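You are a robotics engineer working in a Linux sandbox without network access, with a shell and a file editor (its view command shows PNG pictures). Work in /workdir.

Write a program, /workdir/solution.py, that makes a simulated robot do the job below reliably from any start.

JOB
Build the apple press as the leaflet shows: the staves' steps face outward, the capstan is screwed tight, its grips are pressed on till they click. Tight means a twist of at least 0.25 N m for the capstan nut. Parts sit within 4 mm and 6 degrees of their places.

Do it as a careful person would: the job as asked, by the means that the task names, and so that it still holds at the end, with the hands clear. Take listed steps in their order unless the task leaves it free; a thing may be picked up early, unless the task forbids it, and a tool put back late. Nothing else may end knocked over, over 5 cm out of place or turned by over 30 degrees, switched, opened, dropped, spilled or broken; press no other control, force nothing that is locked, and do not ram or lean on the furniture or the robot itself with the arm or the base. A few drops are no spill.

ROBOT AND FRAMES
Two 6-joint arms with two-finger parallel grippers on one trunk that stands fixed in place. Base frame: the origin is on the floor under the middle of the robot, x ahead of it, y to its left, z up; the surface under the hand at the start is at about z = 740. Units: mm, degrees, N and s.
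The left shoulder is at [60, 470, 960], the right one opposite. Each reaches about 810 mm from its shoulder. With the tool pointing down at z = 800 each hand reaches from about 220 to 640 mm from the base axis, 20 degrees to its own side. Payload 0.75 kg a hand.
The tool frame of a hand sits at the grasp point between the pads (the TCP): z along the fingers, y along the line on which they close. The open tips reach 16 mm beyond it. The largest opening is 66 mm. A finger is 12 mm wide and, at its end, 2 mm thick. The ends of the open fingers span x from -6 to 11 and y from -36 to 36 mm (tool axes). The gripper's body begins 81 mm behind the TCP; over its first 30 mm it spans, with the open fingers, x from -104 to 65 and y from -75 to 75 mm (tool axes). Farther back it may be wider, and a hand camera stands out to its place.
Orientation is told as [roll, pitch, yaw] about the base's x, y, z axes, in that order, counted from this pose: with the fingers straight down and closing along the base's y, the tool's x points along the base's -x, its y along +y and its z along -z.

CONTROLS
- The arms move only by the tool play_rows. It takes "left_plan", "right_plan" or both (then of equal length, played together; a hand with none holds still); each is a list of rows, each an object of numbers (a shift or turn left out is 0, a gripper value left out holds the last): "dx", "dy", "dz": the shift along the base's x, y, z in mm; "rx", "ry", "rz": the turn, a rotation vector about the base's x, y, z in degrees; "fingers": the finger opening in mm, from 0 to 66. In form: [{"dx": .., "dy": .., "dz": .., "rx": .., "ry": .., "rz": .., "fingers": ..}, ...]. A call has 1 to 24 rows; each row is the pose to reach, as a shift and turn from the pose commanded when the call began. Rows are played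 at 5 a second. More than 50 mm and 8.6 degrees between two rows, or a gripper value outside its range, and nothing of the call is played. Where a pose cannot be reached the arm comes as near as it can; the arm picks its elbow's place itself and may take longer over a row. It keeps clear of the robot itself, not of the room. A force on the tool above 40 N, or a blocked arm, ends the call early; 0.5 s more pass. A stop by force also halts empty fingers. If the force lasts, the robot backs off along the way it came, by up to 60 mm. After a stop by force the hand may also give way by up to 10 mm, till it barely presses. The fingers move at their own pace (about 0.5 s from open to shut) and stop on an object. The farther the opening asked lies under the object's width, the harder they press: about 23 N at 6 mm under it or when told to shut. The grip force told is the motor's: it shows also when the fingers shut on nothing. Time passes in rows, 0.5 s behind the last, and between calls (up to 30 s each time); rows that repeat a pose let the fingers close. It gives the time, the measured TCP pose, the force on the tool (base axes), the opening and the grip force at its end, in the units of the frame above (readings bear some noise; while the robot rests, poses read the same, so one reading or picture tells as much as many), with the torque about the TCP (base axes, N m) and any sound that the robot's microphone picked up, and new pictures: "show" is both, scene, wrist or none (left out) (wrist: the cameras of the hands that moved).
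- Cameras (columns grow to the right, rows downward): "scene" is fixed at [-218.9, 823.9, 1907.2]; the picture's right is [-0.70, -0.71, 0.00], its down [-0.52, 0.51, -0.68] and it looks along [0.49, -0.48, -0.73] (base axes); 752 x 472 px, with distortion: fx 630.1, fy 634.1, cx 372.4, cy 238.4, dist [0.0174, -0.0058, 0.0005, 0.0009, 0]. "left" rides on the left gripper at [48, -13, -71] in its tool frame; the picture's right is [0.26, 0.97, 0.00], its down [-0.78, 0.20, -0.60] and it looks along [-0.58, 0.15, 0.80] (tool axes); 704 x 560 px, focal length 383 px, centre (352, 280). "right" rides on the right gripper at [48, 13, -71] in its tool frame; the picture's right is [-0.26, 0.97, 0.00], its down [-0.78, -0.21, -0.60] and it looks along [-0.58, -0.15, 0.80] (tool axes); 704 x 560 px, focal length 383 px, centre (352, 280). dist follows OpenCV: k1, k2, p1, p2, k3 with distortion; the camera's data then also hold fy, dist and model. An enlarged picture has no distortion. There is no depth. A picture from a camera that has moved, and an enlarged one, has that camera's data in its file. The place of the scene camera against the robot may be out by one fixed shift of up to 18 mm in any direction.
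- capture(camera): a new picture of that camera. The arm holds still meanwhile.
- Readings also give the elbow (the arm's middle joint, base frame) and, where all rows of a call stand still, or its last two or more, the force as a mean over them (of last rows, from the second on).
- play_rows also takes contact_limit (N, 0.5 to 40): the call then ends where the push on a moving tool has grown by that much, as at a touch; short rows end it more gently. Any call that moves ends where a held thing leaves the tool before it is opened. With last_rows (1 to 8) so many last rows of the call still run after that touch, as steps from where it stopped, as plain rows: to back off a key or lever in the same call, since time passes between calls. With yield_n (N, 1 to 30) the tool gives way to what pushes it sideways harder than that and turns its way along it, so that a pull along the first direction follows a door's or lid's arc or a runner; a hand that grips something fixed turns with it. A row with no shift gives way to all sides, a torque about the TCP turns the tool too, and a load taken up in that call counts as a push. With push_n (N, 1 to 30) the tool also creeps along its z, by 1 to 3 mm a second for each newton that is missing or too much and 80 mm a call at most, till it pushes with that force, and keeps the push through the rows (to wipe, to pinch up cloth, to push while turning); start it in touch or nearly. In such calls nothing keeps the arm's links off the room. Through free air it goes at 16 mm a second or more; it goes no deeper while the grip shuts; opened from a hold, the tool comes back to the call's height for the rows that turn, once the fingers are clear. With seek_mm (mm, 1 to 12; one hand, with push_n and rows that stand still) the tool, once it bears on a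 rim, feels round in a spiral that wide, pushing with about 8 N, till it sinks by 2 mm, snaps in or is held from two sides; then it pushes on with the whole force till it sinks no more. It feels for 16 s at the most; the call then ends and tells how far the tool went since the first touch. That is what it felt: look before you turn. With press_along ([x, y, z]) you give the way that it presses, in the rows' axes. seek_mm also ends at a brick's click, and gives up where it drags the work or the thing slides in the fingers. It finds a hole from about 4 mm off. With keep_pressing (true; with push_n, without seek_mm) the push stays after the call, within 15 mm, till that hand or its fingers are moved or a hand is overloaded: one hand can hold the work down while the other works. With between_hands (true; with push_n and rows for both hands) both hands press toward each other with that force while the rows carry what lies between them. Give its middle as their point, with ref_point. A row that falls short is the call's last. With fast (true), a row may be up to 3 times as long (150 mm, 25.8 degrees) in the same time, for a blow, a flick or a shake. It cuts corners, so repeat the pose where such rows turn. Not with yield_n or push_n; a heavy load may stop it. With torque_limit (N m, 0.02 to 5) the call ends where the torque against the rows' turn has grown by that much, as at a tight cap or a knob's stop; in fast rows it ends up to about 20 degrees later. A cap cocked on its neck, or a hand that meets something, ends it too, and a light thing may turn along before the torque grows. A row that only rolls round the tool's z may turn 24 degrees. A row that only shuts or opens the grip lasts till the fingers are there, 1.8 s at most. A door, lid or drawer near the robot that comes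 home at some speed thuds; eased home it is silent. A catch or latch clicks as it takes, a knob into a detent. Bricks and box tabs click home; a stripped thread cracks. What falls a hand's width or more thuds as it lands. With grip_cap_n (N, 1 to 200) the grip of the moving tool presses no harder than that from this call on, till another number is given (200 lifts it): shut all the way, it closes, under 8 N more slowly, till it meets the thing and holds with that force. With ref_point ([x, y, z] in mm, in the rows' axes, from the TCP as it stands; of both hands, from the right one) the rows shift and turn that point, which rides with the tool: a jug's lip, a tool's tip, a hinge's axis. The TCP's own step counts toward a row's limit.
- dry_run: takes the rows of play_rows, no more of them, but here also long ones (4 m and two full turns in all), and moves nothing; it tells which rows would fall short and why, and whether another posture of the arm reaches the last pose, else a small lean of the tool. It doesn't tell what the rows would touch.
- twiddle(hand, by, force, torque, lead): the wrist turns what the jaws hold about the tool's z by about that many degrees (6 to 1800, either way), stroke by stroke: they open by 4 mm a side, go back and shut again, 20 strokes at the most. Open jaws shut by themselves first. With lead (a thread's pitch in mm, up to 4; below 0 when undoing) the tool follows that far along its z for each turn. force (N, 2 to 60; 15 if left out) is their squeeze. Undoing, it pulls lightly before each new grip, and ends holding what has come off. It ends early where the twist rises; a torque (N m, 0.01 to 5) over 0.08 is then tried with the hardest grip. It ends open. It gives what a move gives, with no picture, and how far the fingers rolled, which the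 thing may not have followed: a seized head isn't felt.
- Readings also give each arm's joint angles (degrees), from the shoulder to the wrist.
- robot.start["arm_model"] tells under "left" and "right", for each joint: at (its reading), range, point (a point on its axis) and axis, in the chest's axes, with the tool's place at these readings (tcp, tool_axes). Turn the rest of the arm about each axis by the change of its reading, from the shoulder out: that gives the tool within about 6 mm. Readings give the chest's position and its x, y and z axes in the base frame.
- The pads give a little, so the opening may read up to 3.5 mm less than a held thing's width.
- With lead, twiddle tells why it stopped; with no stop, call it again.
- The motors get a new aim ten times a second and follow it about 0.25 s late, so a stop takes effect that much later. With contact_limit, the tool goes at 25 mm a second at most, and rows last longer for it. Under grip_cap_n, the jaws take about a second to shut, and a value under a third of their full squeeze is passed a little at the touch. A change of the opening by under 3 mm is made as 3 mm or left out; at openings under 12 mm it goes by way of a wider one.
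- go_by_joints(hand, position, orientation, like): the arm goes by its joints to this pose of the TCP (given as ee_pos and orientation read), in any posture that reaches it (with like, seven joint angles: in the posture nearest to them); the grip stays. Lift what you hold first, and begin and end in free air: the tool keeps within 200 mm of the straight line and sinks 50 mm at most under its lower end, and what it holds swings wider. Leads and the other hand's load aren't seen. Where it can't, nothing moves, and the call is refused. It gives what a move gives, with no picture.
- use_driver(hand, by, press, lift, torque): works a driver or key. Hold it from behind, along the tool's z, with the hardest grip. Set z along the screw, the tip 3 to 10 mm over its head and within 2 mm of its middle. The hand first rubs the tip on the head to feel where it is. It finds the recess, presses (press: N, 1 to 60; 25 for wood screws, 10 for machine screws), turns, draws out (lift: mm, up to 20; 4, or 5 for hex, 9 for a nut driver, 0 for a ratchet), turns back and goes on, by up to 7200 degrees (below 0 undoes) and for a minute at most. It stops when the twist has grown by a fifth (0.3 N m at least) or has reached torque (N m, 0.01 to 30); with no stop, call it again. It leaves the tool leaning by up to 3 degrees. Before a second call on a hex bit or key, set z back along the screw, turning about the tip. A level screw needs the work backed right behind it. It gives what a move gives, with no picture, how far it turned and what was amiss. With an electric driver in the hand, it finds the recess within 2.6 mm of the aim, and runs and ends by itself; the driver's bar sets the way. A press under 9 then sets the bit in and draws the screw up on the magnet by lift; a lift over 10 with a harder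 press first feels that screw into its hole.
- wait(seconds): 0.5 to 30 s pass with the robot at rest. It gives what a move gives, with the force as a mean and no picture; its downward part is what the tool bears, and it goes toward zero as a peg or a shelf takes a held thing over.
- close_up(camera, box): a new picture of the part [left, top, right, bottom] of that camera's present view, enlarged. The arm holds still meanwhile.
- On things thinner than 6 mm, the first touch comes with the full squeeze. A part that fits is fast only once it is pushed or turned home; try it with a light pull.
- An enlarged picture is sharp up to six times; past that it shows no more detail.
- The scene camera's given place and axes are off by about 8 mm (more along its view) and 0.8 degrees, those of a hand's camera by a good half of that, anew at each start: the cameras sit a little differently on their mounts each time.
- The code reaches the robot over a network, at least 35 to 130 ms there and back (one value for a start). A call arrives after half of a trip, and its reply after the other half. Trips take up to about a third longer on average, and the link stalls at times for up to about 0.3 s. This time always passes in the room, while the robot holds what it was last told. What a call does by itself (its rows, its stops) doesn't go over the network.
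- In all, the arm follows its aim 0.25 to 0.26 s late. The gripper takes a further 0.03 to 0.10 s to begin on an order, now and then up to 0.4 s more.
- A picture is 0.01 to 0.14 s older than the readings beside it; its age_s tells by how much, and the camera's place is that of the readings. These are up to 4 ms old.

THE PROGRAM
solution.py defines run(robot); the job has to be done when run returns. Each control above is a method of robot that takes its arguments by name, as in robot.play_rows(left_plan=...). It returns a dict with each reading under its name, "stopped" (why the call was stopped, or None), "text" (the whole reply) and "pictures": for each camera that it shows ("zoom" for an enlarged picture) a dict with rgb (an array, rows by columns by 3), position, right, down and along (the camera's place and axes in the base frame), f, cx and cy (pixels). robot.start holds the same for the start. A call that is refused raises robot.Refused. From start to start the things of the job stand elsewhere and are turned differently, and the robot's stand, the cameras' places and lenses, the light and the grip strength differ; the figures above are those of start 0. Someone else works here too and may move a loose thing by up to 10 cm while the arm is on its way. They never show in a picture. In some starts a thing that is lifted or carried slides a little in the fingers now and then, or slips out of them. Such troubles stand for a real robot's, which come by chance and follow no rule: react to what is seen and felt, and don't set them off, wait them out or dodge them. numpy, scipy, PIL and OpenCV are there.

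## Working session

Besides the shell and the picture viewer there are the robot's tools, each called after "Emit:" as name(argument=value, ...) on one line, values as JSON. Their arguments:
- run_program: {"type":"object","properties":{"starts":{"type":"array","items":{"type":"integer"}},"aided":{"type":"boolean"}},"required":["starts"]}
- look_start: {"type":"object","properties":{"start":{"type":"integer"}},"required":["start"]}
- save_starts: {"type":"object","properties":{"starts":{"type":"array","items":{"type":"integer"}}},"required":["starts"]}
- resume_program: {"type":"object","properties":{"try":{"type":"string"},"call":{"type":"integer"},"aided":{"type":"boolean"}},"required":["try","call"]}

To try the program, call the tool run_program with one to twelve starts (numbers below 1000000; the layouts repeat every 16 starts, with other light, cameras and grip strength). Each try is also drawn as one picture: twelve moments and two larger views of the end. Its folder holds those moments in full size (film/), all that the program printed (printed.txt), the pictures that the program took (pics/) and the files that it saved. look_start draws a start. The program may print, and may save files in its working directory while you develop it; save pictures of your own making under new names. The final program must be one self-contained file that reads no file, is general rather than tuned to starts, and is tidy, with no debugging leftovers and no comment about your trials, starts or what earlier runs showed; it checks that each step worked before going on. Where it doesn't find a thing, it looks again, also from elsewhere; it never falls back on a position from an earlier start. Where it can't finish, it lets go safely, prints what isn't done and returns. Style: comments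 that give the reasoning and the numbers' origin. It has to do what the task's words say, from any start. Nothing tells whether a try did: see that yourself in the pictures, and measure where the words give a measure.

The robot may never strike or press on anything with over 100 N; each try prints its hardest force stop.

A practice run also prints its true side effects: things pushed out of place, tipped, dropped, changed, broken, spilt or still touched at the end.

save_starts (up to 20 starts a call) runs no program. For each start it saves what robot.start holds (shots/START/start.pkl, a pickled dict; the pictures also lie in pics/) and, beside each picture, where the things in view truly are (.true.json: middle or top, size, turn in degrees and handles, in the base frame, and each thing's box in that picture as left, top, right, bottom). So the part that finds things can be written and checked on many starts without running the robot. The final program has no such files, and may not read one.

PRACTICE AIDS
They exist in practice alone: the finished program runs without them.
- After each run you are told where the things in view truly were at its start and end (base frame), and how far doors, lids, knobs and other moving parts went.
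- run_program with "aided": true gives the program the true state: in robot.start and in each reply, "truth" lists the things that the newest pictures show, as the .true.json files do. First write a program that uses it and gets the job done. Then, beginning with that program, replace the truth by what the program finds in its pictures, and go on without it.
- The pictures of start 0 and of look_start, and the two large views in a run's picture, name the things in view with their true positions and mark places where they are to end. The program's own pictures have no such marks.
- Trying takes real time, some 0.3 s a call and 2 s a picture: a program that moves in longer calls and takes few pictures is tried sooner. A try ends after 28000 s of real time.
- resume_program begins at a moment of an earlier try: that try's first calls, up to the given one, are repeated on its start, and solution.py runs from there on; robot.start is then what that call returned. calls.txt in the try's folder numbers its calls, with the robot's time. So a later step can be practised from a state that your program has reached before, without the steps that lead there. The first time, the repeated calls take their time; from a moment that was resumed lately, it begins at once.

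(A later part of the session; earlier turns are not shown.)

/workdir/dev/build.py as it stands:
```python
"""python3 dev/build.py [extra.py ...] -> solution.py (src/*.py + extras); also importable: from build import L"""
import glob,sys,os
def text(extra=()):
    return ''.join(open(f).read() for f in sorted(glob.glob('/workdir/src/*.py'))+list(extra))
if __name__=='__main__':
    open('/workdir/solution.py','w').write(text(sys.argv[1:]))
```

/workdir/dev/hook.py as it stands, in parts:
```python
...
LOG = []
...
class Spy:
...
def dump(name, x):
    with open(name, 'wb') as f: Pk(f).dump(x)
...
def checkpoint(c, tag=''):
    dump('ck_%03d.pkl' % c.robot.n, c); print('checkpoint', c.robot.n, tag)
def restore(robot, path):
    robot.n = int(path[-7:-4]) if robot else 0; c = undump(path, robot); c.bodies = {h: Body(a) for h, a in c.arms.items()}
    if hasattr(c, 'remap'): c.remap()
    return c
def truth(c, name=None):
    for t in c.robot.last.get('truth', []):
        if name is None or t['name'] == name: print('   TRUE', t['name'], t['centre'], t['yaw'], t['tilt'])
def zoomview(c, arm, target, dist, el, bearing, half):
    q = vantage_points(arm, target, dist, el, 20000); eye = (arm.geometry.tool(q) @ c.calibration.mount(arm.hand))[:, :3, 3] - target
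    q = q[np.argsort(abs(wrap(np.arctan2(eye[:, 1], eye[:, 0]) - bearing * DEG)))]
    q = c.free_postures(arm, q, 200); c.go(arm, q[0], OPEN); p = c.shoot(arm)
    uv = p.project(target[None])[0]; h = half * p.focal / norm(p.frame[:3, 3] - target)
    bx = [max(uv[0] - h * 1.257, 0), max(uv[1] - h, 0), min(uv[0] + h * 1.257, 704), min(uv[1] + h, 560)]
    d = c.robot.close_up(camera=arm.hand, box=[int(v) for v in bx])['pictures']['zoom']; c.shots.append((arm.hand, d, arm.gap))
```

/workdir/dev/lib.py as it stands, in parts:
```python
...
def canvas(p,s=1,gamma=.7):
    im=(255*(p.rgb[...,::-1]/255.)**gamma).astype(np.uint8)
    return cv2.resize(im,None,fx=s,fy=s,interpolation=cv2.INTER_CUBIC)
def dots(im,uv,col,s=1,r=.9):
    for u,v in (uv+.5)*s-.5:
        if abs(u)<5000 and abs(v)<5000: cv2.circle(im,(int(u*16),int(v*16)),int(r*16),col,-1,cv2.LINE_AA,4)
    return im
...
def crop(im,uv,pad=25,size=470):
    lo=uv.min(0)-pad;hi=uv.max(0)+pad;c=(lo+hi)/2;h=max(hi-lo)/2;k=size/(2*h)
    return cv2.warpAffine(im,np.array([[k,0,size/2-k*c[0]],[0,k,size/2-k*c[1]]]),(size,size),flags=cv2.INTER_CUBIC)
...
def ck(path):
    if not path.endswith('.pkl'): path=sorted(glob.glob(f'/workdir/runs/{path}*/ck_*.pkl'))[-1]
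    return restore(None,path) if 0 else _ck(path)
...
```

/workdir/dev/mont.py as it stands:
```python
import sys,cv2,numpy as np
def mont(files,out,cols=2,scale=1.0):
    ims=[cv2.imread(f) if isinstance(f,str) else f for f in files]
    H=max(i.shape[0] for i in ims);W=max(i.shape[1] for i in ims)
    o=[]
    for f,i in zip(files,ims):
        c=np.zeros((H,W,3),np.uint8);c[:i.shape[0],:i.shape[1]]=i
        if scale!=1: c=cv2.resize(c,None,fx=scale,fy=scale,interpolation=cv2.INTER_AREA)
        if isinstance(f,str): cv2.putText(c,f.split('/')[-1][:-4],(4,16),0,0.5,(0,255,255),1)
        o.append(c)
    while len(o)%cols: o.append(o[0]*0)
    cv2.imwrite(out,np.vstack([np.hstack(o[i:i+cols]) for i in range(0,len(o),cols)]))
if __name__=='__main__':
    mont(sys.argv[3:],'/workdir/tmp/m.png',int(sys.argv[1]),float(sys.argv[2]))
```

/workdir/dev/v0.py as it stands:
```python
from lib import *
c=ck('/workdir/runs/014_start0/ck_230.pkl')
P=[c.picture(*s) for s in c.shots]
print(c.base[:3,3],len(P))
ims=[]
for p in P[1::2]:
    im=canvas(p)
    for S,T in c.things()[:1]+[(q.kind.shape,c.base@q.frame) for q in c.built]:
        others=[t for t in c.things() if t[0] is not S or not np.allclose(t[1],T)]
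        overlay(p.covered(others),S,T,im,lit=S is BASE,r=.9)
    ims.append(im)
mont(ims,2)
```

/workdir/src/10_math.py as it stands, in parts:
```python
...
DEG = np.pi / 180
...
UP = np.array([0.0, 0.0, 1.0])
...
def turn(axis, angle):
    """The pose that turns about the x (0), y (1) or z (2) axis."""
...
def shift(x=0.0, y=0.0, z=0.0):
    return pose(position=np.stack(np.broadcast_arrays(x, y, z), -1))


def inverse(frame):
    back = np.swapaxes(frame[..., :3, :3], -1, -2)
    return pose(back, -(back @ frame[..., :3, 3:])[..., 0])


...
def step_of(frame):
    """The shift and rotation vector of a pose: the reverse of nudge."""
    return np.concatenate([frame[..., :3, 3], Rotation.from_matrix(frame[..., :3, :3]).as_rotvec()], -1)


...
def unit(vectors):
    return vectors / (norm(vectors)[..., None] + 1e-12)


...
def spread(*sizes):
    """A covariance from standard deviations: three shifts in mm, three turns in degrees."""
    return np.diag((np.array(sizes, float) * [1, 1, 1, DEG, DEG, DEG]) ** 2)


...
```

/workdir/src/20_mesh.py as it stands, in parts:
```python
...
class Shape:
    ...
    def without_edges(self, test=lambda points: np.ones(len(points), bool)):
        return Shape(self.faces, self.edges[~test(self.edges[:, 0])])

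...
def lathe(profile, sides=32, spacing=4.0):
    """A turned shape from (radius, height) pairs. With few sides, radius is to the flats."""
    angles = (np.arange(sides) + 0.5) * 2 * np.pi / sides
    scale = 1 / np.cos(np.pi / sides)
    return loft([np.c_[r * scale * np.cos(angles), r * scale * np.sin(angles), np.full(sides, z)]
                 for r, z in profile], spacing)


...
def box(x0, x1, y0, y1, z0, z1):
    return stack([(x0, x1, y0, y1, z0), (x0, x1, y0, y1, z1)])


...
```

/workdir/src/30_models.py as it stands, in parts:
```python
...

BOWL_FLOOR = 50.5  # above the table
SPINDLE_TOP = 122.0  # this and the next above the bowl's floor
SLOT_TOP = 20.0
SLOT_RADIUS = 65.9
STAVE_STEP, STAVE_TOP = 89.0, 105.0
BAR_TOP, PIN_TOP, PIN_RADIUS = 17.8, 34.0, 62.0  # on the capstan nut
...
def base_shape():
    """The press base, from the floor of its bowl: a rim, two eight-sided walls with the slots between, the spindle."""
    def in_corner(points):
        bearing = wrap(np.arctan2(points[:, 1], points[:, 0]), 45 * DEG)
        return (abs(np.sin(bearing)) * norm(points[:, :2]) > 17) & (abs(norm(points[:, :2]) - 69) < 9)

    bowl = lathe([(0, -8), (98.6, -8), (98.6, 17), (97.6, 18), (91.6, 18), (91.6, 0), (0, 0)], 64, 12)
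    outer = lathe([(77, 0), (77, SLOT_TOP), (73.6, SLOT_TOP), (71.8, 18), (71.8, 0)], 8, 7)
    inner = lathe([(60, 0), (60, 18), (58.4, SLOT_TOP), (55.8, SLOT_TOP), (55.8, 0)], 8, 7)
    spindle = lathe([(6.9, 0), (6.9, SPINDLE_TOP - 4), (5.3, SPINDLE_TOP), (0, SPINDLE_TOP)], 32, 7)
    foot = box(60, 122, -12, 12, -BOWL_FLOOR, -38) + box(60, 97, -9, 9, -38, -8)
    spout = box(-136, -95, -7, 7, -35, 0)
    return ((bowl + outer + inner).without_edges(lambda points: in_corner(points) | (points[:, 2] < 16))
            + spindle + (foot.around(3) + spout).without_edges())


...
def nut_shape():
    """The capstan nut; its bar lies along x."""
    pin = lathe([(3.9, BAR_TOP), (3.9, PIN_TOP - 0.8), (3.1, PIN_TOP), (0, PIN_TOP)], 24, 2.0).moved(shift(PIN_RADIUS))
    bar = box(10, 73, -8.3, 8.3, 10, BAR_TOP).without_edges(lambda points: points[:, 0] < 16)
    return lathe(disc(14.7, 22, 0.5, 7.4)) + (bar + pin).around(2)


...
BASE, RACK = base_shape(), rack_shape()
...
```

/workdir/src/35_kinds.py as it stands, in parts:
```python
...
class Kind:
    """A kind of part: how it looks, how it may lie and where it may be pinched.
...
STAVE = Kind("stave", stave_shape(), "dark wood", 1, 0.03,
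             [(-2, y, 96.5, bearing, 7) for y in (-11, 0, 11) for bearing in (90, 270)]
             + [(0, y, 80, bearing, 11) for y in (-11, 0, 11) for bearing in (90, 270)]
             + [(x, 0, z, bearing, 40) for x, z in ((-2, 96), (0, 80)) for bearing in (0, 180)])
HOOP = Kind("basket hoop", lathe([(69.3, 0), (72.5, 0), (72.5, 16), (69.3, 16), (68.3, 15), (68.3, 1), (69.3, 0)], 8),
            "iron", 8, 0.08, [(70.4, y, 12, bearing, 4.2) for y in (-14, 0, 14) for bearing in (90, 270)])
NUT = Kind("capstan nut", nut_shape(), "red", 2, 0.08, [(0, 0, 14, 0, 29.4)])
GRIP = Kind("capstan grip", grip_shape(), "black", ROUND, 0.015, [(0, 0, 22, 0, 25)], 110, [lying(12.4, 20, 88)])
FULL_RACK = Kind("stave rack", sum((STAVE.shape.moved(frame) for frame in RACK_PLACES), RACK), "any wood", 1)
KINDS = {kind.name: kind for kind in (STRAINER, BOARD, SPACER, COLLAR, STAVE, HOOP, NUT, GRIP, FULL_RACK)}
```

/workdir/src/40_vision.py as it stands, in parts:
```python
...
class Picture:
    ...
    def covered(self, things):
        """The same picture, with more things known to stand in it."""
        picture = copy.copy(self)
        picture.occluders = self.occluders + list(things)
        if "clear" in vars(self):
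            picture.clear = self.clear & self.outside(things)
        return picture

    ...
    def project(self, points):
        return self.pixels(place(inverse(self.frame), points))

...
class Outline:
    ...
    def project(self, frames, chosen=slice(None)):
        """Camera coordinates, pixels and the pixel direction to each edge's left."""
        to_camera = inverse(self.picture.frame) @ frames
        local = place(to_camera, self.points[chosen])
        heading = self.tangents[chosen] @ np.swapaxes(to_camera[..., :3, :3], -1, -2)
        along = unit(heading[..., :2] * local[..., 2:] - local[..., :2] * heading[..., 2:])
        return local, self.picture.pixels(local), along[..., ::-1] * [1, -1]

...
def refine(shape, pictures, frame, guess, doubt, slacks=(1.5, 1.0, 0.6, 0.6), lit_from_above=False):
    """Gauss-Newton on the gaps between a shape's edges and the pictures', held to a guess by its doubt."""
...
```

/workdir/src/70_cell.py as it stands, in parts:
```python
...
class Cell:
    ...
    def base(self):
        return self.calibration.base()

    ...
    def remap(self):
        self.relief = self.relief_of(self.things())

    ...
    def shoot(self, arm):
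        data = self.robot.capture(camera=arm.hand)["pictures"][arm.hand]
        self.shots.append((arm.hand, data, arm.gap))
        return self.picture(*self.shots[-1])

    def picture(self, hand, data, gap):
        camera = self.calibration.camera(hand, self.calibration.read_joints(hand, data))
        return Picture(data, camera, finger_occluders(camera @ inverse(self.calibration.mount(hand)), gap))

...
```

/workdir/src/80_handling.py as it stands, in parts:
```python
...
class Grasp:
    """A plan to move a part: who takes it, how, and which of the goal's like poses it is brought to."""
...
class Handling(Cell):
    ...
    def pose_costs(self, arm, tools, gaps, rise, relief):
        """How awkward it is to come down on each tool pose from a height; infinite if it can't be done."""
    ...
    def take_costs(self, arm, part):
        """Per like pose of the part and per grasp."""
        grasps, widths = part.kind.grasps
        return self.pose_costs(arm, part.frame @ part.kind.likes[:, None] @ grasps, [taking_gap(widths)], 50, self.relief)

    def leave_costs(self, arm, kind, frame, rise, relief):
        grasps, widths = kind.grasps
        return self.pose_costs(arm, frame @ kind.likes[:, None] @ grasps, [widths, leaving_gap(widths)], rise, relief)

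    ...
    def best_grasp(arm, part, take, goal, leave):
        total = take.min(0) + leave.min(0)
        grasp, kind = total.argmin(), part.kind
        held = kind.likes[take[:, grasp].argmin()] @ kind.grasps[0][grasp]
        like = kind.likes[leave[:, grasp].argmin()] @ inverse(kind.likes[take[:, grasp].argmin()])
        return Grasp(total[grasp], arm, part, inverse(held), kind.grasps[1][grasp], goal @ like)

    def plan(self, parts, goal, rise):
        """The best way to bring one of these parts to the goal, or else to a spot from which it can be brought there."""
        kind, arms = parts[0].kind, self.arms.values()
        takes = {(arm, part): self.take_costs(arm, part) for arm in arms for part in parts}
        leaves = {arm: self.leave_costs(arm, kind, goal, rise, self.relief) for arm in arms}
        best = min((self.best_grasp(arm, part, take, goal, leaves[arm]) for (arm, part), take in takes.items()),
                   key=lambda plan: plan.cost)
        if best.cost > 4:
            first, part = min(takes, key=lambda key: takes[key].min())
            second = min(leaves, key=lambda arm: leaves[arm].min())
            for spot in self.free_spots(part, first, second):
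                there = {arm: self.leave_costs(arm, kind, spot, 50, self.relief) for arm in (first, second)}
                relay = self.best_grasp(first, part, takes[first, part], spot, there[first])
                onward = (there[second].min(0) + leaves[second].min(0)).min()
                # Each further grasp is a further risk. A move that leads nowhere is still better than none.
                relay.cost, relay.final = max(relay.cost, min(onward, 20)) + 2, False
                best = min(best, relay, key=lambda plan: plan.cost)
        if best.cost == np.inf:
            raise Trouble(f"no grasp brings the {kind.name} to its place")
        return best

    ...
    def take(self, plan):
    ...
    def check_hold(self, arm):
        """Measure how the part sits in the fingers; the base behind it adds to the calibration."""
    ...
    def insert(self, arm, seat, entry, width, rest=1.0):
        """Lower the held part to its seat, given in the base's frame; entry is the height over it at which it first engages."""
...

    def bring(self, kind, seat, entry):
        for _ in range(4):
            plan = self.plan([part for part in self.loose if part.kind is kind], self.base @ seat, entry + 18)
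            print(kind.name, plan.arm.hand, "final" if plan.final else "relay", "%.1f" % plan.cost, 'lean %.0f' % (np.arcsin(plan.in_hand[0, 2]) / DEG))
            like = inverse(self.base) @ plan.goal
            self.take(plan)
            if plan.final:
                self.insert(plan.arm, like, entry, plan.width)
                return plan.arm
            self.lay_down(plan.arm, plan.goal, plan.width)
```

View /workdir/tmp/m.png

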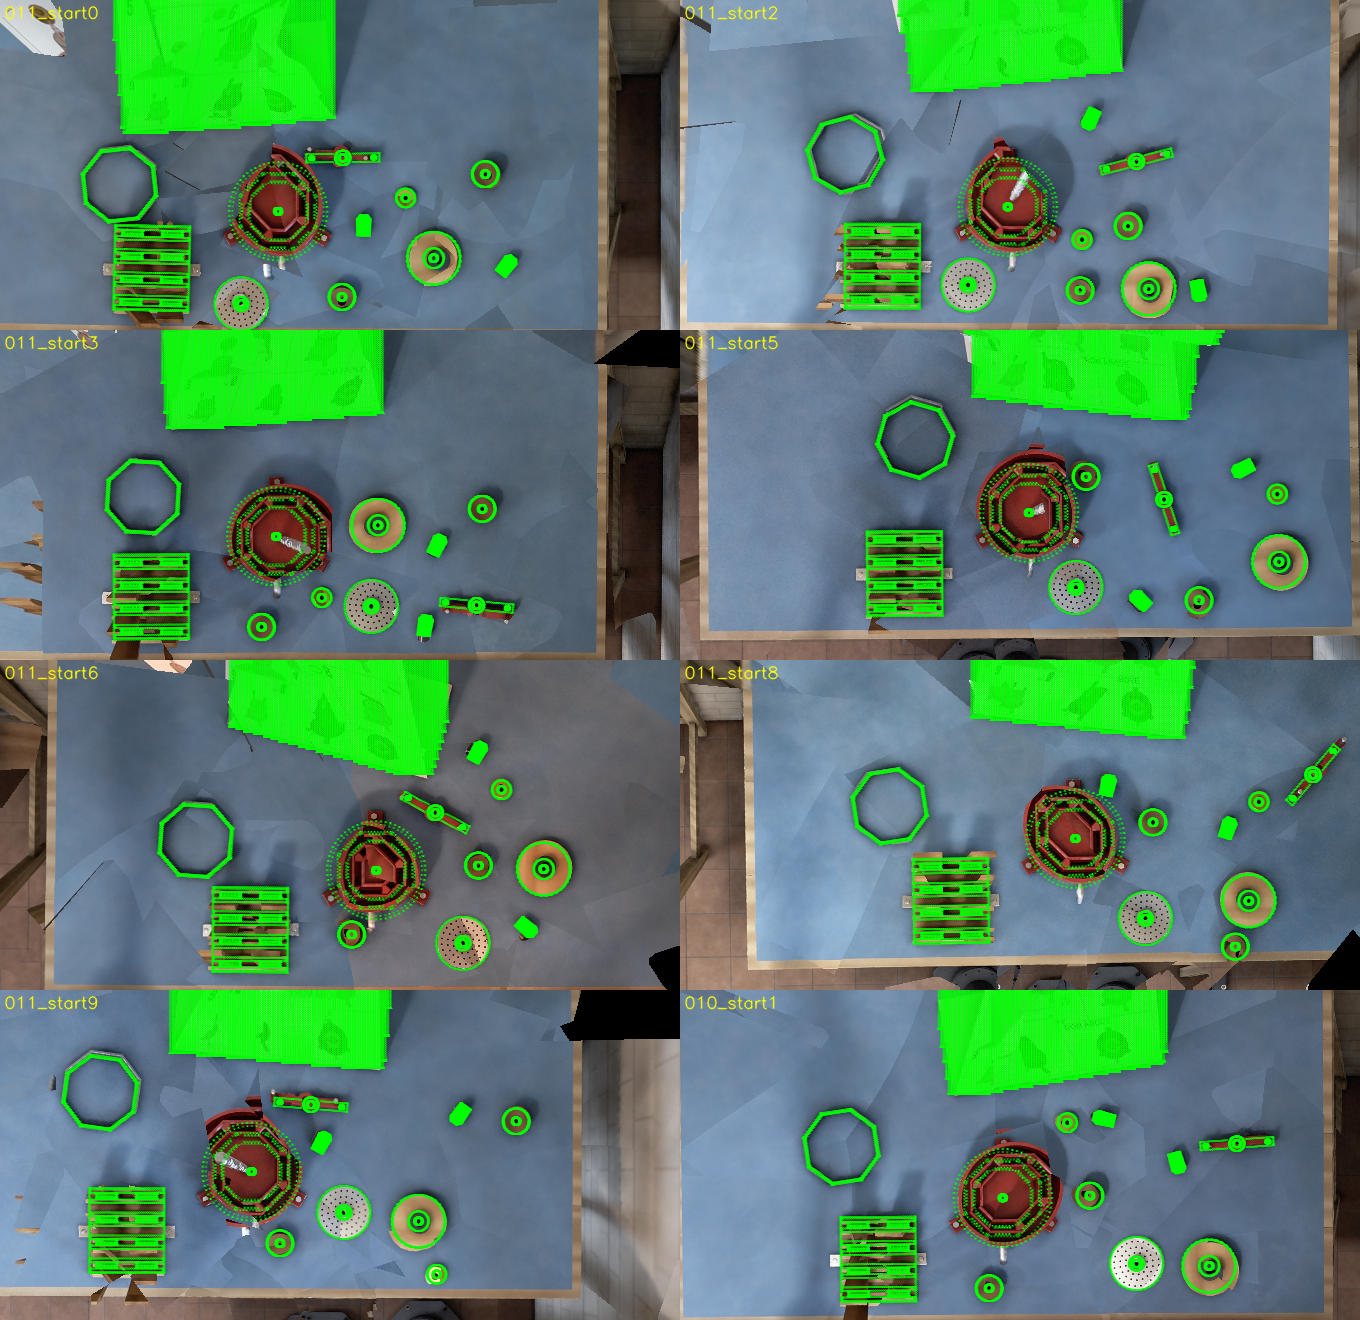

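```bash
cd /workdir; cat >> dev/lib.py <<'E'
def show(ims,cols=2,scale=1.0): mont(ims,'/workdir/tmp/m.png',cols,scale)
E
sed -i 's/^mont(ims,2)/show(ims)/' dev/v0.py; python3 dev/v0.py
```

```text
[478.48 145.56 788.79] 8
```

View /workdir/tmp/m.png

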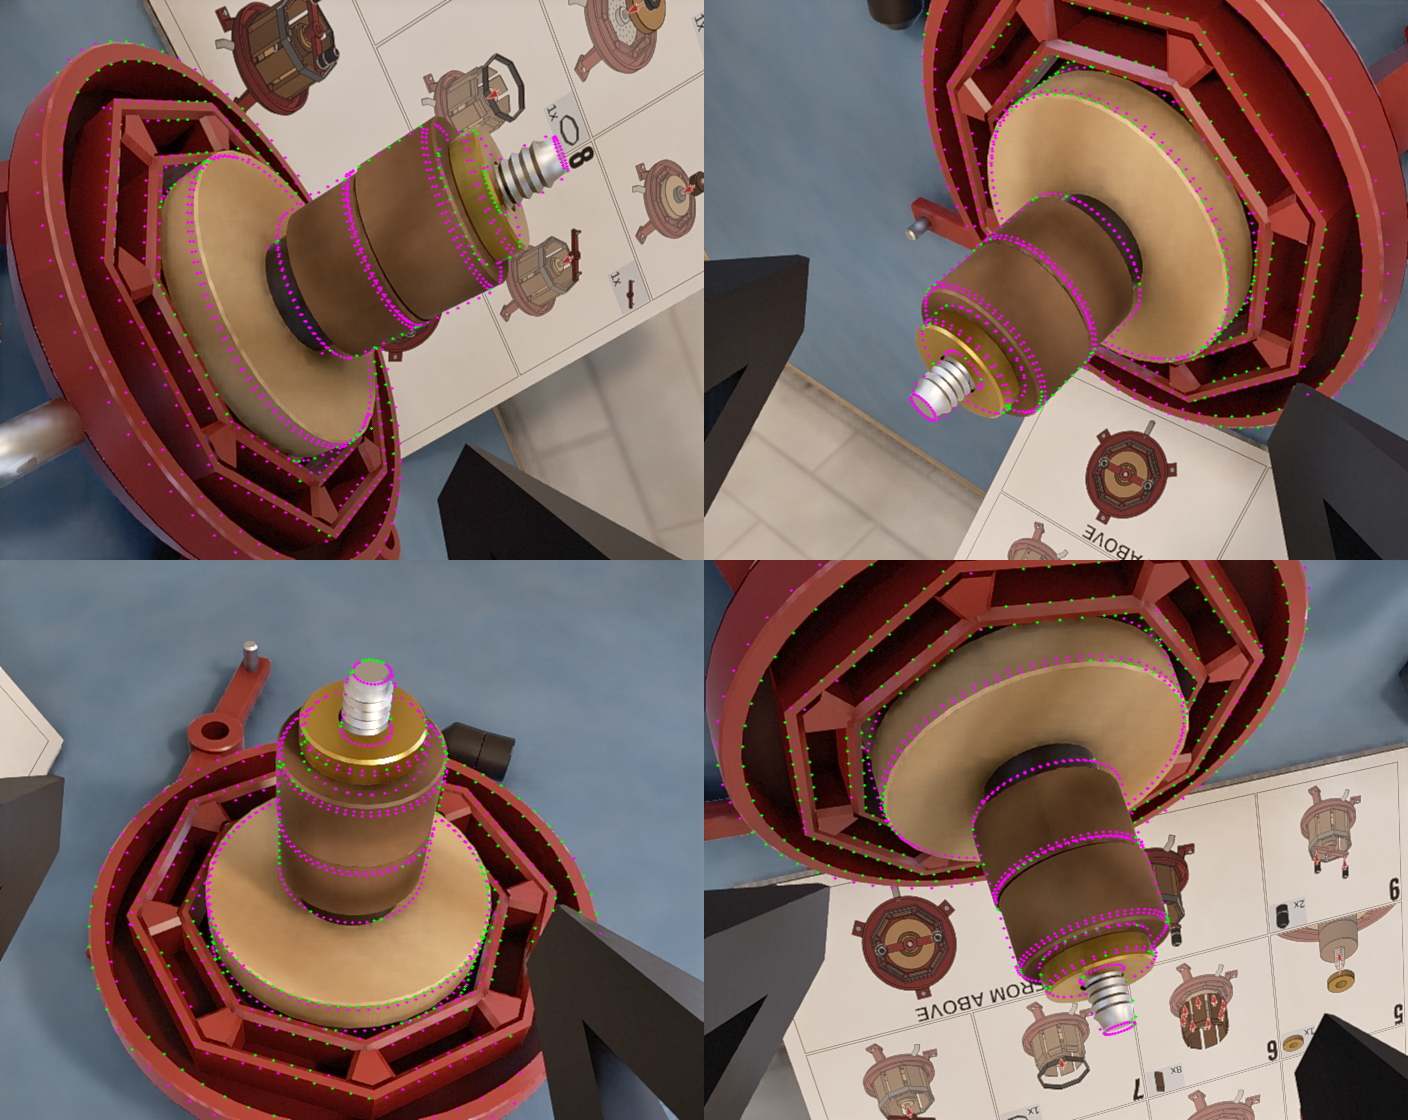

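```bash
cd /workdir; cat > dev/v1.py <<'E'
from lib import *
c=ck('/workdir/runs/014_start0/ck_230.pkl')
P=[c.picture(*s) for s in c.shots]
Z=P[1::2]
stackthings=[(q.kind.shape,c.base@q.frame@shift(z=2)) for q in c.built]
for p in P:
    f=refine(BASE,[p.covered(stackthings)],c.base,c.base,spread(2,2,2,.5,.5,.5),(1,.8,.6,.5),True)
    print('base',f.share,step_of(inverse(c.base)@f.frame)/U)
    p.frame=c.base@inverse(f.frame)@p.frame
for q in c.built[1:]:
    g=c.base@q.frame@shift(z=2)
    oth=[t for t in stackthings if not np.allclose(t[1],g)]+[(BASE,c.base)]
    f=refine(q.kind.shape,[p.covered(oth) for p in Z],g,g,spread(1,1,2,.1,.1,.1),(1.5,1,.6,.4))
    print(q.kind.name,f.share,(inverse(c.base)@f.frame)[:3,3],q.frame[2,3])
# spindle tip
for top in (120,120.5,121,121.5,122,122.5):
  for r in (4.5,5,5.3):
    S=lathe([(6.9, top-10), (6.9, top - 4), (r, top), (0, top)], 32, 1).without_edges(lambda p:p[:,2]<top-.1)
    f=refine(S,Z,c.base,c.base,spread(.3,.3,.3,.01,.01,.01),(.6,.4,.3));print(top,r,'%.2f'%f.share,(inverse(c.base)@f.frame)[:3,3])
ims=[]
for p in Z:
    im=canvas(p,3,1)
    for z in range(104,124,1):
        d=unit(np.cross(UP,p.frame[:3,3]-c.base[:3,3]))
        for s in(-1,1): dots(im,p.project(c.base[None,:3,3]+UP*z+s*8*d),(0,255,0) if z%5 else (0,0,255),3,1.5)
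    uv=p.project(c.base[None,:3,3]+UP*113)*3
    ims.append(crop(im,uv,180,600))
show(ims)
E
python3 dev/v1.py
```

```text
base 0.7059454847344586 [ 0.02 -0.21  0.8  -0.16  0.32 -0.05]
base 0.7187668348122246 [-0.66 -0.25  0.91 -0.1   0.53 -0.46]
base 0.6917734440832685 [-0.05 -0.12  0.25 -0.04 -0.07 -0.11]
base 0.7208827980514626 [-0.26  0.05  0.78  0.03 -0.11 -0.27]
base 0.7381130824810875 [ 0.6  -0.28  0.28 -0.18 -0.05 -0.15]
base 0.728714176382481 [ 0.52  0.27  1.05  0.13  0.06 -0.36]
base 0.7118820158712771 [-0.17  0.04  0.04  0.06  0.02 -0.18]
base 0.7463760771927193 [-0.51 -0.17  0.18  0.03  0.17 -0.45]
pressing board 0.8350740471807915 [-0.37  0.46 16.14] 14.0
spacer block 0.772216390398447 [ 0.26 -0.74 43.97] 42.0
spacer block 0.8025347042919867 [ 0.1   0.45 69.93] 68.0
thrust collar 0.855560047702896 [ 0.39 -0.41 95.87] 94.0
120 4.5 0.21 [ 0.02 -0.01  0.05]
120 5 0.27 [-0.03 -0.02  0.02]
120 5.3 0.31 [ 0.    0.03 -0.01]
120.5 4.5 0.76 [0.02 0.03 0.36]
120.5 5 0.90 [ 0.07 -0.14  0.38]
120.5 5.3 0.79 [-0.05 -0.11  0.34]
121 4.5 0.76 [-0.02  0.05 -0.1 ]
121 5 0.91 [ 0.04 -0.15 -0.09]
121 5.3 0.79 [-0.07 -0.11 -0.12]
121.5 4.5 0.39 [-0.01 -0.07  0.01]
121.5 5 0.90 [-0.   -0.18 -0.54]
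121.5 5.3 0.64 [-0.25 -0.16 -0.38]
122 4.5 0.25 [-0.03  0.13 -0.06]
122 5 0.25 [ 0.02  0.04 -0.07]
122 5.3 0.25 [ 0.01  0.07 -0.12]
122.5 4.5 0.22 [ 0.02 -0.02  0.15]
122.5 5 0.21 [0.04 0.01 0.12]
122.5 5.3 0.21 [0.05 0.04 0.15]
```

View /workdir/tmp/m.png

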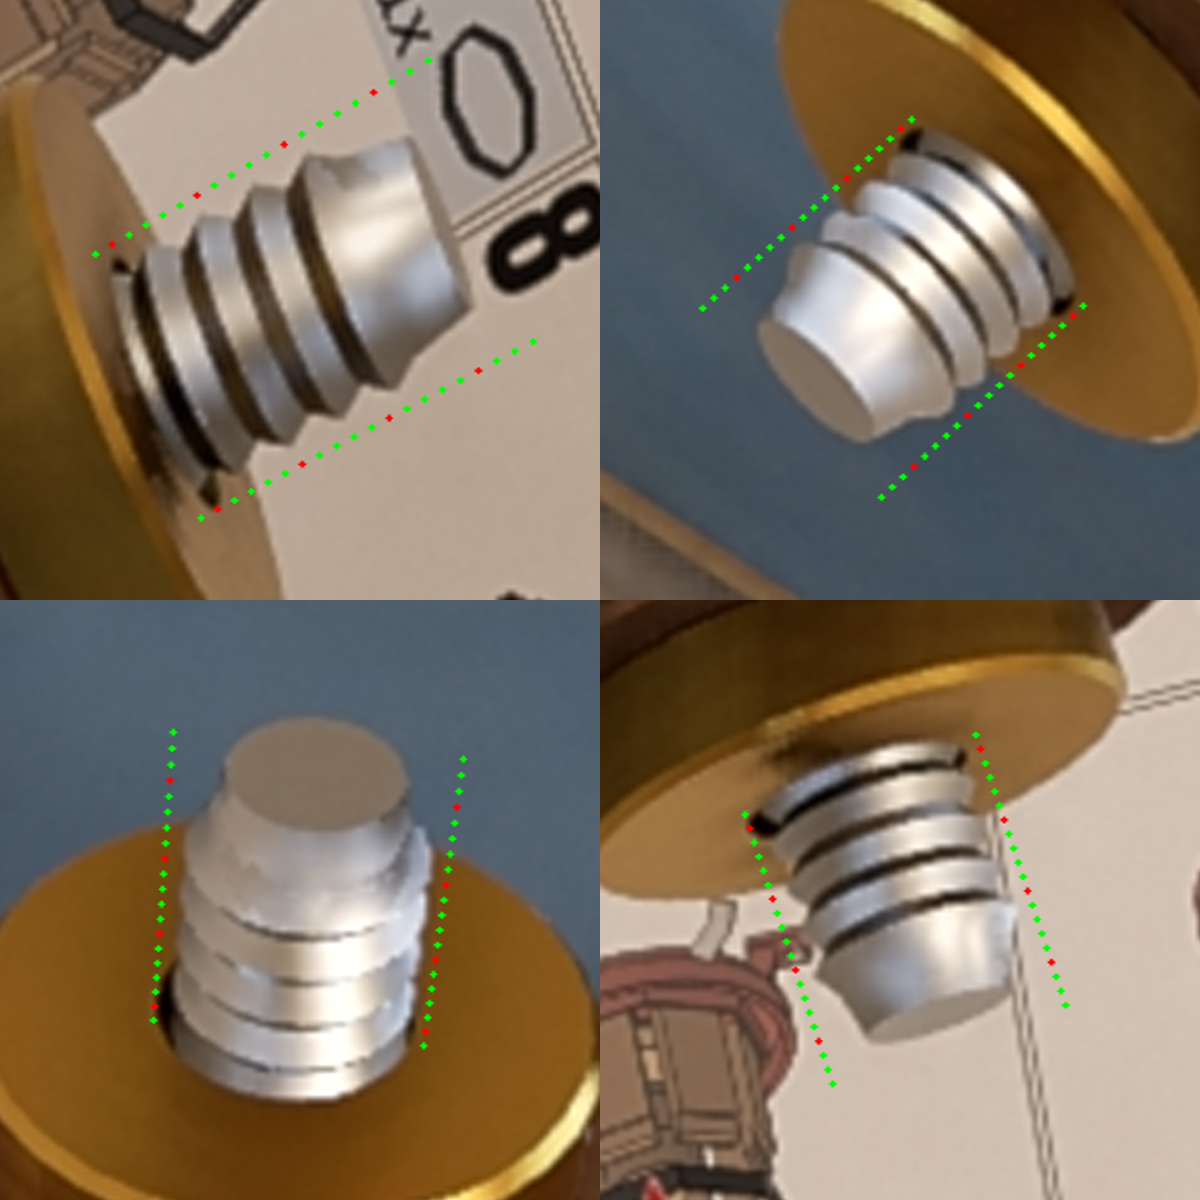

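```bash
cd /workdir; python3 - <<'E'
import re
p='src/30_models.py';s=open(p).read()
s=s.replace("BOWL_FLOOR = 50.5","BOWL_FLOOR = 52.0").replace("SPINDLE_TOP = 122.0","SPINDLE_TOP = 119.0").replace("SLOT_TOP = 20.0","SLOT_TOP = 18.0")
s=s.replace("[(0, -8), (98.6, -8), (98.6, 17), (97.6, 18), (91.6, 18), (91.6, 0), (0, 0)]","[(0, -10), (98.6, -10), (98.6, 15), (97.6, 16), (91.6, 16), (91.6, 0), (0, 0)]")
s=s.replace("(71.8, 18), (71.8, 0)","(71.8, 16), (71.8, 0)").replace("(60, 18), (58.4","(60, 16), (58.4")
s=s.replace("(6.9, SPINDLE_TOP - 4), (5.3, SPINDLE_TOP)","(6.9, SPINDLE_TOP - 5), (5, SPINDLE_TOP)")
s=s.replace("-BOWL_FLOOR, -38) + box(60, 97, -9, 9, -38, -8)","-BOWL_FLOOR, -40) + box(60, 97, -9, 9, -40, -10)").replace("-7, 7, -35, 0)","-7, 7, -37, -2)").replace("(points[:, 2] < 16)","(points[:, 2] < 14)")
open(p,'w').write(s)
E
cat >> dev/hook.py <<'E'
def old2new(c):
    k = c.calibration; k.values[26] += 2; k.guess[26] += 2; k.views = [(h, q, T @ shift(z=2), w) for h, q, T, w in k.views]
    for p in c.built:
        if p.kind is STAVE: p.frame[2, 3] = 0
    c.remap(); return c
E
cat > dev/m5.py <<'E'
def run(robot):
    robot = Spy(robot); c = old2new(restore(robot, '/workdir/runs/014_start0/ck_308.pkl'))
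    try:
        for k in (7, 6, 5, 2):
            arm = c.bring(STAVE, turn(2, k * 45 * DEG) @ shift(SLOT_RADIUS, 0, 0), SLOT_TOP); c.shoot(arm)
            c.shots = []
        for t in robot.last['truth']:
            if t['name'] == 'stave' and t['centre'][2] > 820: print('   TRUE', t['centre'], t['yaw'], t['tilt'])
        checkpoint(c)
        plan = c.plan([p for p in c.loose if p.kind is HOOP], c.base @ shift(z=STAVE_STEP + 9), 25)
        print(plan.arm.hand, plan.final, plan.cost, np.arcsin(plan.in_hand[0, 2]) / DEG)
        c.take(plan); arm = plan.arm; c.shoot(arm); truth(c, HOOP.name); checkpoint(c)
        c.check_hold(arm)
    except Exception: traceback.print_exc(); checkpoint(c)
    dump('log.pkl', LOG)
E
python3 dev/build.py dev/hook.py dev/m5.py
```

```text
(no output)
```

Emit:
resume_program(try="014_start0", call=308, aided=true)

```text
start 0: the program ran to its end; ended at 1075 s after 104 calls; force stops 0; side effects: cider hoop is still touched; picture: runs/015_start0/film.png
truly, at the start (base frame, mm): strainer plate middle [299.0, 220.0, 747.0], turned 135.0 degrees; pressing board middle [392.0, -161.0, 754.0], turned -76.0 degrees; spacer block middle [314.0, 22.0, 753.0], turned 87.0 degrees; spacer block middle [560.0, -266.0, 753.0], turned 31.0 degrees; thrust collar middle [512.0, -105.0, 744.0], turned 137.0 degrees; stave middle [296.0, 440.0, 798.0], turned -90.0 degrees; stave middle [296.0, 360.0, 798.0], turned -90.0 degrees; stave middle [342.0, 440.0, 798.0], turned -90.0 degrees; stave middle [342.0, 360.0, 798.0], turned -90.0 degrees; stave middle [388.0, 440.0, 798.0], turned -90.0 degrees; stave middle [388.0, 360.0, 798.0], turned -90.0 degrees; stave middle [434.0, 440.0, 798.0], turned -90.0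 degrees; stave middle [434.0, 360.0, 798.0], turned -90.0 degrees; basket hoop middle [533.0, 467.0, 748.0], turned -173.0 degrees; capstan nut middle [591.0, 20.0, 757.0], turned -89.0 degrees; capstan grip middle [379.0, -309.0, 753.0], turned 144.0 degrees
truly, at the end (base frame, mm): pressing board middle [485.0, 150.0, 820.0], turned -17.0 degrees; spacer block middle [485.0, 149.0, 847.0], turned 26.0 degrees; spacer block middle [485.0, 150.0, 873.0], turned -150.0 degrees; thrust collar middle [486.0, 149.0, 890.0], turned -135.0 degrees; stave middle [485.0, 216.0, 844.0], turned 180.0 degrees; stave middle [439.0, 103.0, 844.0], turned -45.0 degrees; stave middle [485.0, 84.0, 844.0], turned 0.0 degrees; stave middle [532.0, 103.0, 844.0], turned 45.0 degrees; stave middle [438.0, 196.0, 844.0], turned -135.0 degrees; stave middle [531.0, 196.0, 844.0], turned 135.0 degrees; stave middle [551.0, 150.0, 844.0], turned 90.0 degrees; stave middle [419.0, 150.0, 844.0], turned -90.0 degrees; basket hoop middle [532.0, 467.0, 778.0], turned -173.0 degrees; capstan nut middle [591.0, 20.0, 757.0], turned -89.0 degrees; capstan grip middle [379.0, -309.0, 753.0], turned 144.0 degrees; capstan grip middle [457.0, -21.0, 753.0], turned 179.0 degrees
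stave left relay 3.5 lean 30
   seen [ 2.53  1.2   0.12 -0.11  0.03  0.58]
   at [ 0.01  0.06 -0.38] [ 0.05 -0.19  0.33]
   gap 10.0 11 23.1
   hold 0.89 77 [-0.15 -0.1   0.75 -0.38 -0.25 -0.08] [0.38 2.43 0.58 1.39 0.22 0.38]
   base False [0. 0. 0.]
   laid [ 0.84 -1.14  1.9 ]
stave right final 1.8 lean -50
   seen [ 0.91 -1.03 -0.11  0.13 -0.01  0.85]
   at [ 0.68  0.13 -0.25] [ 0.39 -0.51 -0.37]
   gap 10.0 11 22.9
   hold 0.90 72 [-0.01  0.18 -0.9  -0.43  0.96 -0.27] [0.36 1.76 0.34 1.3  0.32 0.32]
   base False [0. 0. 0.]
   over [-0.2   0.06 21.54] 18.0
   in [-0.31 -0.34 10.49]
   down [0.64 0.27 2.92]
stave left final 1.3 lean 30
   seen [3.34 1.96 0.7  0.03 0.01 0.68]
   at [0.4  2.2  1.24] [-2.21 -0.94 -0.88]
   gap 10.0 11 22.9
   hold 0.90 87 [ 0.6  -0.69  1.58  0.93 -0.01  0.58] [0.31 1.6  0.59 0.92 0.17 0.32]
   base False [0. 0. 0.]
   over [-0.34  0.19 21.79] 18.0
   in [0.48 0.2  9.61]
   down [0.16 0.34 1.4 ]
stave left final 1.9 lean 0
   seen [ 2.79  2.17 -0.21  0.2  -0.3   0.39]
   at [ 0.35 -0.2   0.69] [-0.2   0.35 -0.69]
   gap 10.0 11 22.0
   hold 0.90 128 [ 0.57 -0.34  0.11 -0.27  0.12  0.32] [0.14 0.62 0.45 0.36 0.09 0.24]
   base True [ 0.04 -0.08 -0.01]
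   over [-0.1  -0.35 21.59] 18.0
   in [-0.71  0.2   8.41]
   down [-0.78  0.32  0.62]
stave left final 2.0 lean -20
   seen [ 3.77  3.18 -1.22  0.15 -0.46  0.7 ]
   at [0.31 0.61 0.34] [-0.62 -0.17 -0.42]
   gap 5.9 7 23.2
   hold 0.81 120 [ 1.3  -0.26  0.33  0.33  0.65  0.09] [0.29 1.18 0.82 0.73 0.22 0.35]
   base False [0. 0. 0.]
   over [ 0.16  0.37 21.46] 18.0
   in [-1.11 -0.75  8.74]
   down [-1.    0.34  1.26]
   TRUE [485.0, 216.0, 844.0] 180.0 0
   TRUE [439.0, 103.0, 844.0] -45.0 0
   TRUE [485.0, 84.0, 844.0] 0.0 0
   TRUE [532.0, 103.0, 844.0] 45.0 0
   TRUE [438.0, 196.0, 844.0] -135.0 0
   TRUE [531.0, 196.0, 844.0] 135.0 0
   TRUE [551.0, 150.0, 844.0] 90.0 0
   TRUE [419.0, 150.0, 844.0] -90.0 0
checkpoint 402 
left True 2.581213925634634 0.0
   seen [-2.51 -0.63 -1.81  0.02  0.15  0.24]
   at [ 0.51 -0.17  0.97] [-0.49 -0.23 -0.97]
   gap 3.7 4.2 23.1
   TRUE basket hoop [532.0, 467.0, 778.0] -173.0 2
checkpoint 411 
   hold 0.92 94 [-0.16 -0.51  0.95 -1.07  0.27  0.47] [0.31 0.15 0.7  0.62 0.67 0.3 ]
   base False [0. 0. 0.]
```

View /workdir/runs/015_start0/film.png

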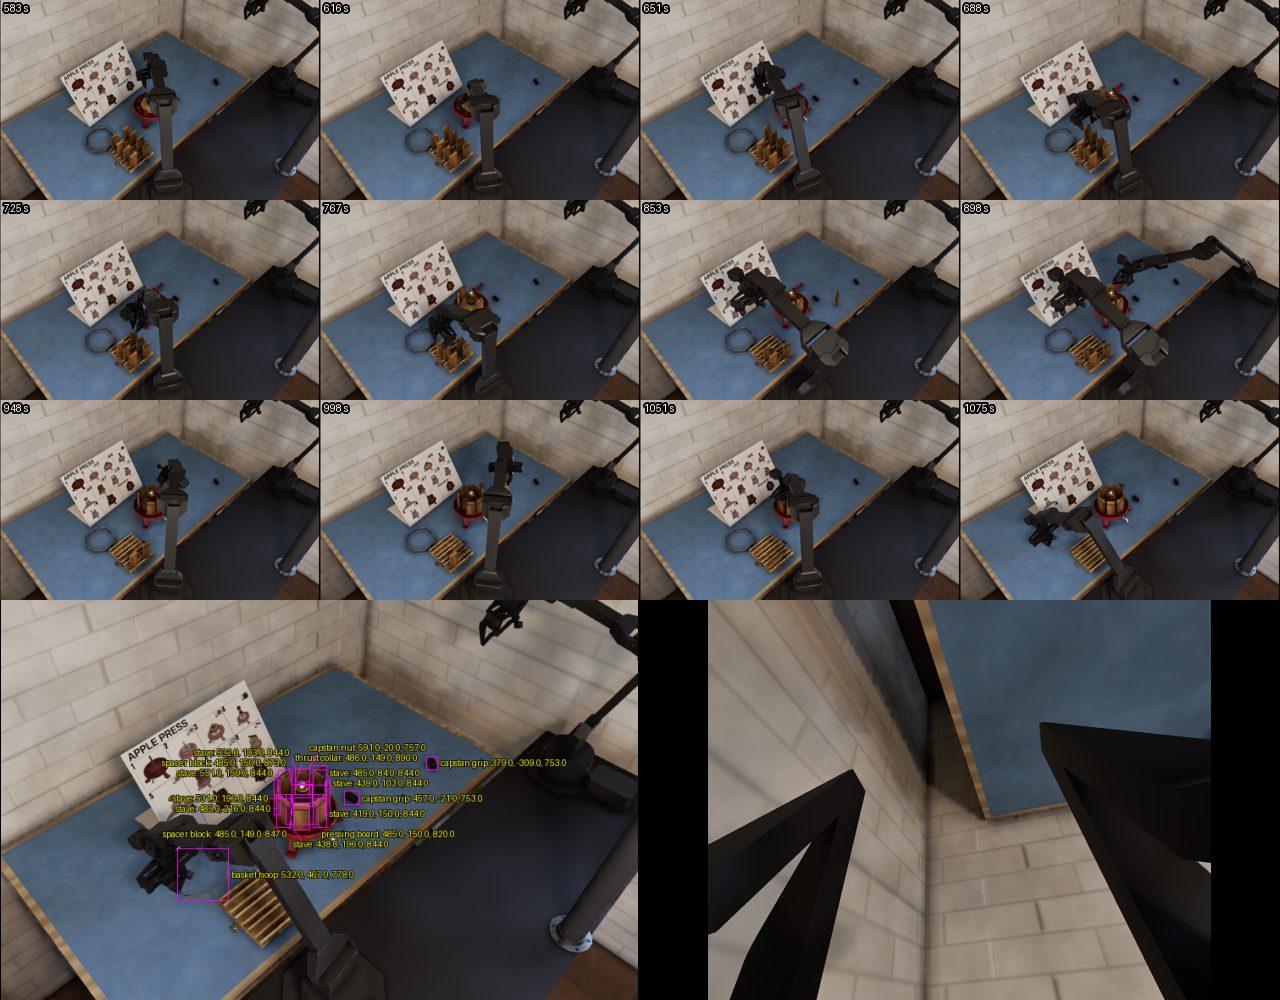

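```bash
cd /workdir; cat > dev/m5.py <<'E'
def run(robot):
    robot = Spy(robot); c = restore(robot, '/workdir/runs/015_start0/ck_411.pkl'); arm = c.arms['left']
    try:
        likes = [shift(z=STAVE_STEP) @ l for l in HOOP.likes]
        cost = c.pose_costs(arm, np.array([c.base @ shift(z=9) @ l @ inverse(arm.held.frame) for l in likes]), [4.2], 25, c.relief); print(cost)
        c.insert(arm, likes[cost.argmin()], 16, 0, 8); c.shoot(arm); truth(c, HOOP.name); checkpoint(c)
        plan = c.plan([p for p in c.loose if p.kind is NUT], c.base @ shift(z=112), 25)
        print(plan.arm.hand, plan.final, plan.cost, np.arcsin(plan.in_hand[0, 2]) / DEG)
        arm = c.bring(NUT, shift(z=113), 6); c.shoot(arm); truth(c, NUT.name); checkpoint(c)
        zoomview(c, arm, c.base[:3, 3] + [0, 0, 115], (250, 300), (15, 25), 160, 70); truth(c, NUT.name); checkpoint(c)
    except Exception: traceback.print_exc(); checkpoint(c)
    dump('log.pkl', LOG)
E
python3 dev/build.py dev/hook.py dev/m5.py
```

```text
(no output)
```

Emit:
resume_program(try="015_start0", call=411, aided=true)

```text
start 0: the program ran to its end; ended at 1099 s after 10 calls; force stops 0; side effects: none; picture: runs/016_start0/film.png
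truly, at the start (base frame, mm): strainer plate middle [299.0, 220.0, 747.0], turned 135.0 degrees; pressing board middle [392.0, -161.0, 754.0], turned -76.0 degrees; spacer block middle [314.0, 22.0, 753.0], turned 87.0 degrees; spacer block middle [560.0, -266.0, 753.0], turned 31.0 degrees; thrust collar middle [512.0, -105.0, 744.0], turned 137.0 degrees; stave middle [296.0, 440.0, 798.0], turned -90.0 degrees; stave middle [296.0, 360.0, 798.0], turned -90.0 degrees; stave middle [342.0, 440.0, 798.0], turned -90.0 degrees; stave middle [342.0, 360.0, 798.0], turned -90.0 degrees; stave middle [388.0, 440.0, 798.0], turned -90.0 degrees; stave middle [388.0, 360.0, 798.0], turned -90.0 degrees; stave middle [434.0, 440.0, 798.0], turned -90.0 degrees; stave middle [434.0, 360.0, 798.0], turned -90.0 degrees; basket hoop middle [533.0, 467.0, 748.0], turned -173.0 degrees; capstan nut middle [591.0, 20.0, 757.0], turned -89.0 degrees; capstan grip middle [379.0, -309.0, 753.0], turned 144.0 degrees
truly, at the end (base frame, mm): pressing board middle [485.0, 150.0, 820.0], turned -17.0 degrees; spacer block middle [485.0, 149.0, 847.0], turned 26.0 degrees; spacer block middle [485.0, 150.0, 873.0], turned -150.0 degrees; thrust collar middle [486.0, 149.0, 890.0], turned -135.0 degrees; stave middle [485.0, 215.0, 845.0], turned -180.0 degrees; stave middle [485.0, 84.0, 844.0], turned 0.0 degrees; stave middle [532.0, 103.0, 844.0], turned 45.0 degrees; stave middle [438.0, 196.0, 844.0], turned -135.0 degrees; stave middle [532.0, 196.0, 844.0], turned 135.0 degrees; stave middle [551.0, 150.0, 844.0], turned 90.0 degrees; basket hoop middle [485.0, 150.0, 889.0], turned -180.0 degrees; capstan nut middle [591.0, 20.0, 757.0], turned -89.0 degrees; capstan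 grip middle [379.0, -309.0, 753.0], turned 144.0 degrees; capstan grip middle [457.0, -21.0, 753.0], turned 179.0 degrees; leaflet middle [753.0, 254.0, 873.0], turned -85.0 degrees
[inf inf inf inf inf inf inf inf]
   hold 0.88 94 [ 0.05 -0.49  0.72 -1.3   0.53  0.31] [0.32 0.14 0.7  0.58 0.66 0.29]
   base True [ 0.07  0.01 -0.03]
   over [ 0.29 -0.3  19.18] 16
   in [-0.11  0.11  7.11]
   down [ 0.24 -0.04  7.03]
   TRUE basket hoop [485.0, 150.0, 889.0] -180.0 0
checkpoint 421 
Traceback (most recent call last):
  File "solution.py", line 1722, in run
    plan = c.plan([p for p in c.loose if p.kind is NUT], c.base @ shift(z=112), 25)
  File "solution.py", line 1526, in plan
    raise Trouble(f"no grasp brings the {kind.name} to its place")
<run_path>.Trouble: no grasp brings the capstan nut to its place
checkpoint 421
```

```bash
cd /workdir; python3 - <<'E'
p='src/35_kinds.py';s=open(p).read()
s=s.replace('''NUT = Kind("capstan nut", nut_shape(), "red", 2, 0.08, [(0, 0, 14, 0, 29.4)])''','''NUT = Kind("capstan nut", nut_shape(), "red", 2, 0.08,
           [(0, 0, 14, bearing + side, 29.4) for bearing in (-25, -12, 0, 12, 25) for side in (0,)]
           + [(PIN_RADIUS, 0, 26, bearing, 7.8) for bearing in range(0, 360, 30)])''')
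open(p,'w').write(s)
E
cat > dev/p1.py <<'E'
from lib import *
c=ck('/workdir/runs/016_start0/ck_421.pkl')
part=[p for p in c.loose if p.kind is NUT][0]
for a in c.arms.values():
    t=c.take_costs(a,part).min(0).reshape(-1,15);print(a.hand);print(t.min(1),t.argmin(1)*10-70)
    l=np.min([c.leave_costs(a,NUT,c.base@shift(z=113)@turn(2,k*15*DEG),25,c.relief).min(0) for k in range(12)],0).reshape(-1,15);print(l.min(1),l.argmin(1)*10-70)
E
python3 dev/p1.py
```

```text
left
[inf inf inf inf inf inf inf inf inf inf inf inf inf inf inf inf inf] [-70 -70 -70 -70 -70 -70 -70 -70 -70 -70 -70 -70 -70 -70 -70 -70 -70]
[0.36 0.36 0.36 0.36 0.36 0.2  0.19 0.19 0.19 0.18 0.17 0.17 0.17 0.18 0.19 0.18 0.19] [-20 -20 -20 -20 -20  20  10  10 -20 -10 -10 -10 -10 -10 -20  10  10]
right
[ inf  inf  inf  inf  inf  inf  inf  inf 2.2  1.96 1.4   inf  inf  inf 2.34 2.29 1.59] [-70 -70 -70 -70 -70 -70 -70 -70 -50 -30 -40 -70 -70 -70  40  40  40]
[1.36 1.35 1.43 1.56 1.55 0.65 0.63 0.65 0.78 0.72 0.66 0.65 0.63 0.66 0.79 0.71 0.65] [ 70  70  70  60 -60  50  70  70  70 -70 -50 -50 -70 -70 -70  70  50]
```

```bash
cd /workdir; python3 - <<'E'
p='src/80_handling.py';s=open(p).read()
s=s.replace('''    def leave_costs(self, arm, kind, frame, rise, relief):
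        grasps, widths = kind.grasps
        return self.pose_costs(arm, frame @ kind.likes[:, None] @ grasps,''','''    def leave_costs(self, arm, kind, goals, rise, relief):
        grasps, widths = kind.grasps
        return self.pose_costs(arm, goals[:, None] @ grasps,''')
s=s.replace('''        like = kind.likes[leave[:, grasp].argmin()] @ inverse(kind.likes[take[:, grasp].argmin()])
        return Grasp(total[grasp], arm, part, inverse(held), kind.grasps[1][grasp], goal @ like)''','''        goal = goal[leave[:, grasp].argmin()] @ inverse(kind.likes[take[:, grasp].argmin()])
        return Grasp(total[grasp], arm, part, inverse(held), kind.grasps[1][grasp], goal)''')
s=s.replace("there = {arm: self.leave_costs(arm, kind, spot, 50","spot = spot @ kind.likes\n                there = {arm: self.leave_costs(arm, kind, spot, 50")
s=s.replace("def bring(self, kind, seat, entry):","def bring(self, kind, seat, entry, rest=1.0):").replace("self.insert(plan.arm, like, entry, plan.width)","self.insert(plan.arm, like, entry, plan.width, rest)")
open(p,'w').write(s)
E
cat > dev/m5.py <<'E'
def run(robot):
    robot = Spy(robot); c = restore(robot, '/workdir/runs/016_start0/ck_421.pkl'); arm = c.arms['left']
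    try:
        arm = c.bring(NUT, shift(z=108) @ turn(2, np.arange(24) * 15 * DEG), 11, 0); c.shoot(arm); truth(c, NUT.name); checkpoint(c)
        arm = c.arms['left']
        zoomview(c, arm, c.base[:3, 3] + [0, 0, 115], (250, 300), (15, 25), 160, 70); truth(c, NUT.name); checkpoint(c)
    except Exception: traceback.print_exc(); checkpoint(c)
    dump('log.pkl', LOG)
E
python3 dev/build.py dev/hook.py dev/m5.py
```

```text
(no output)
```

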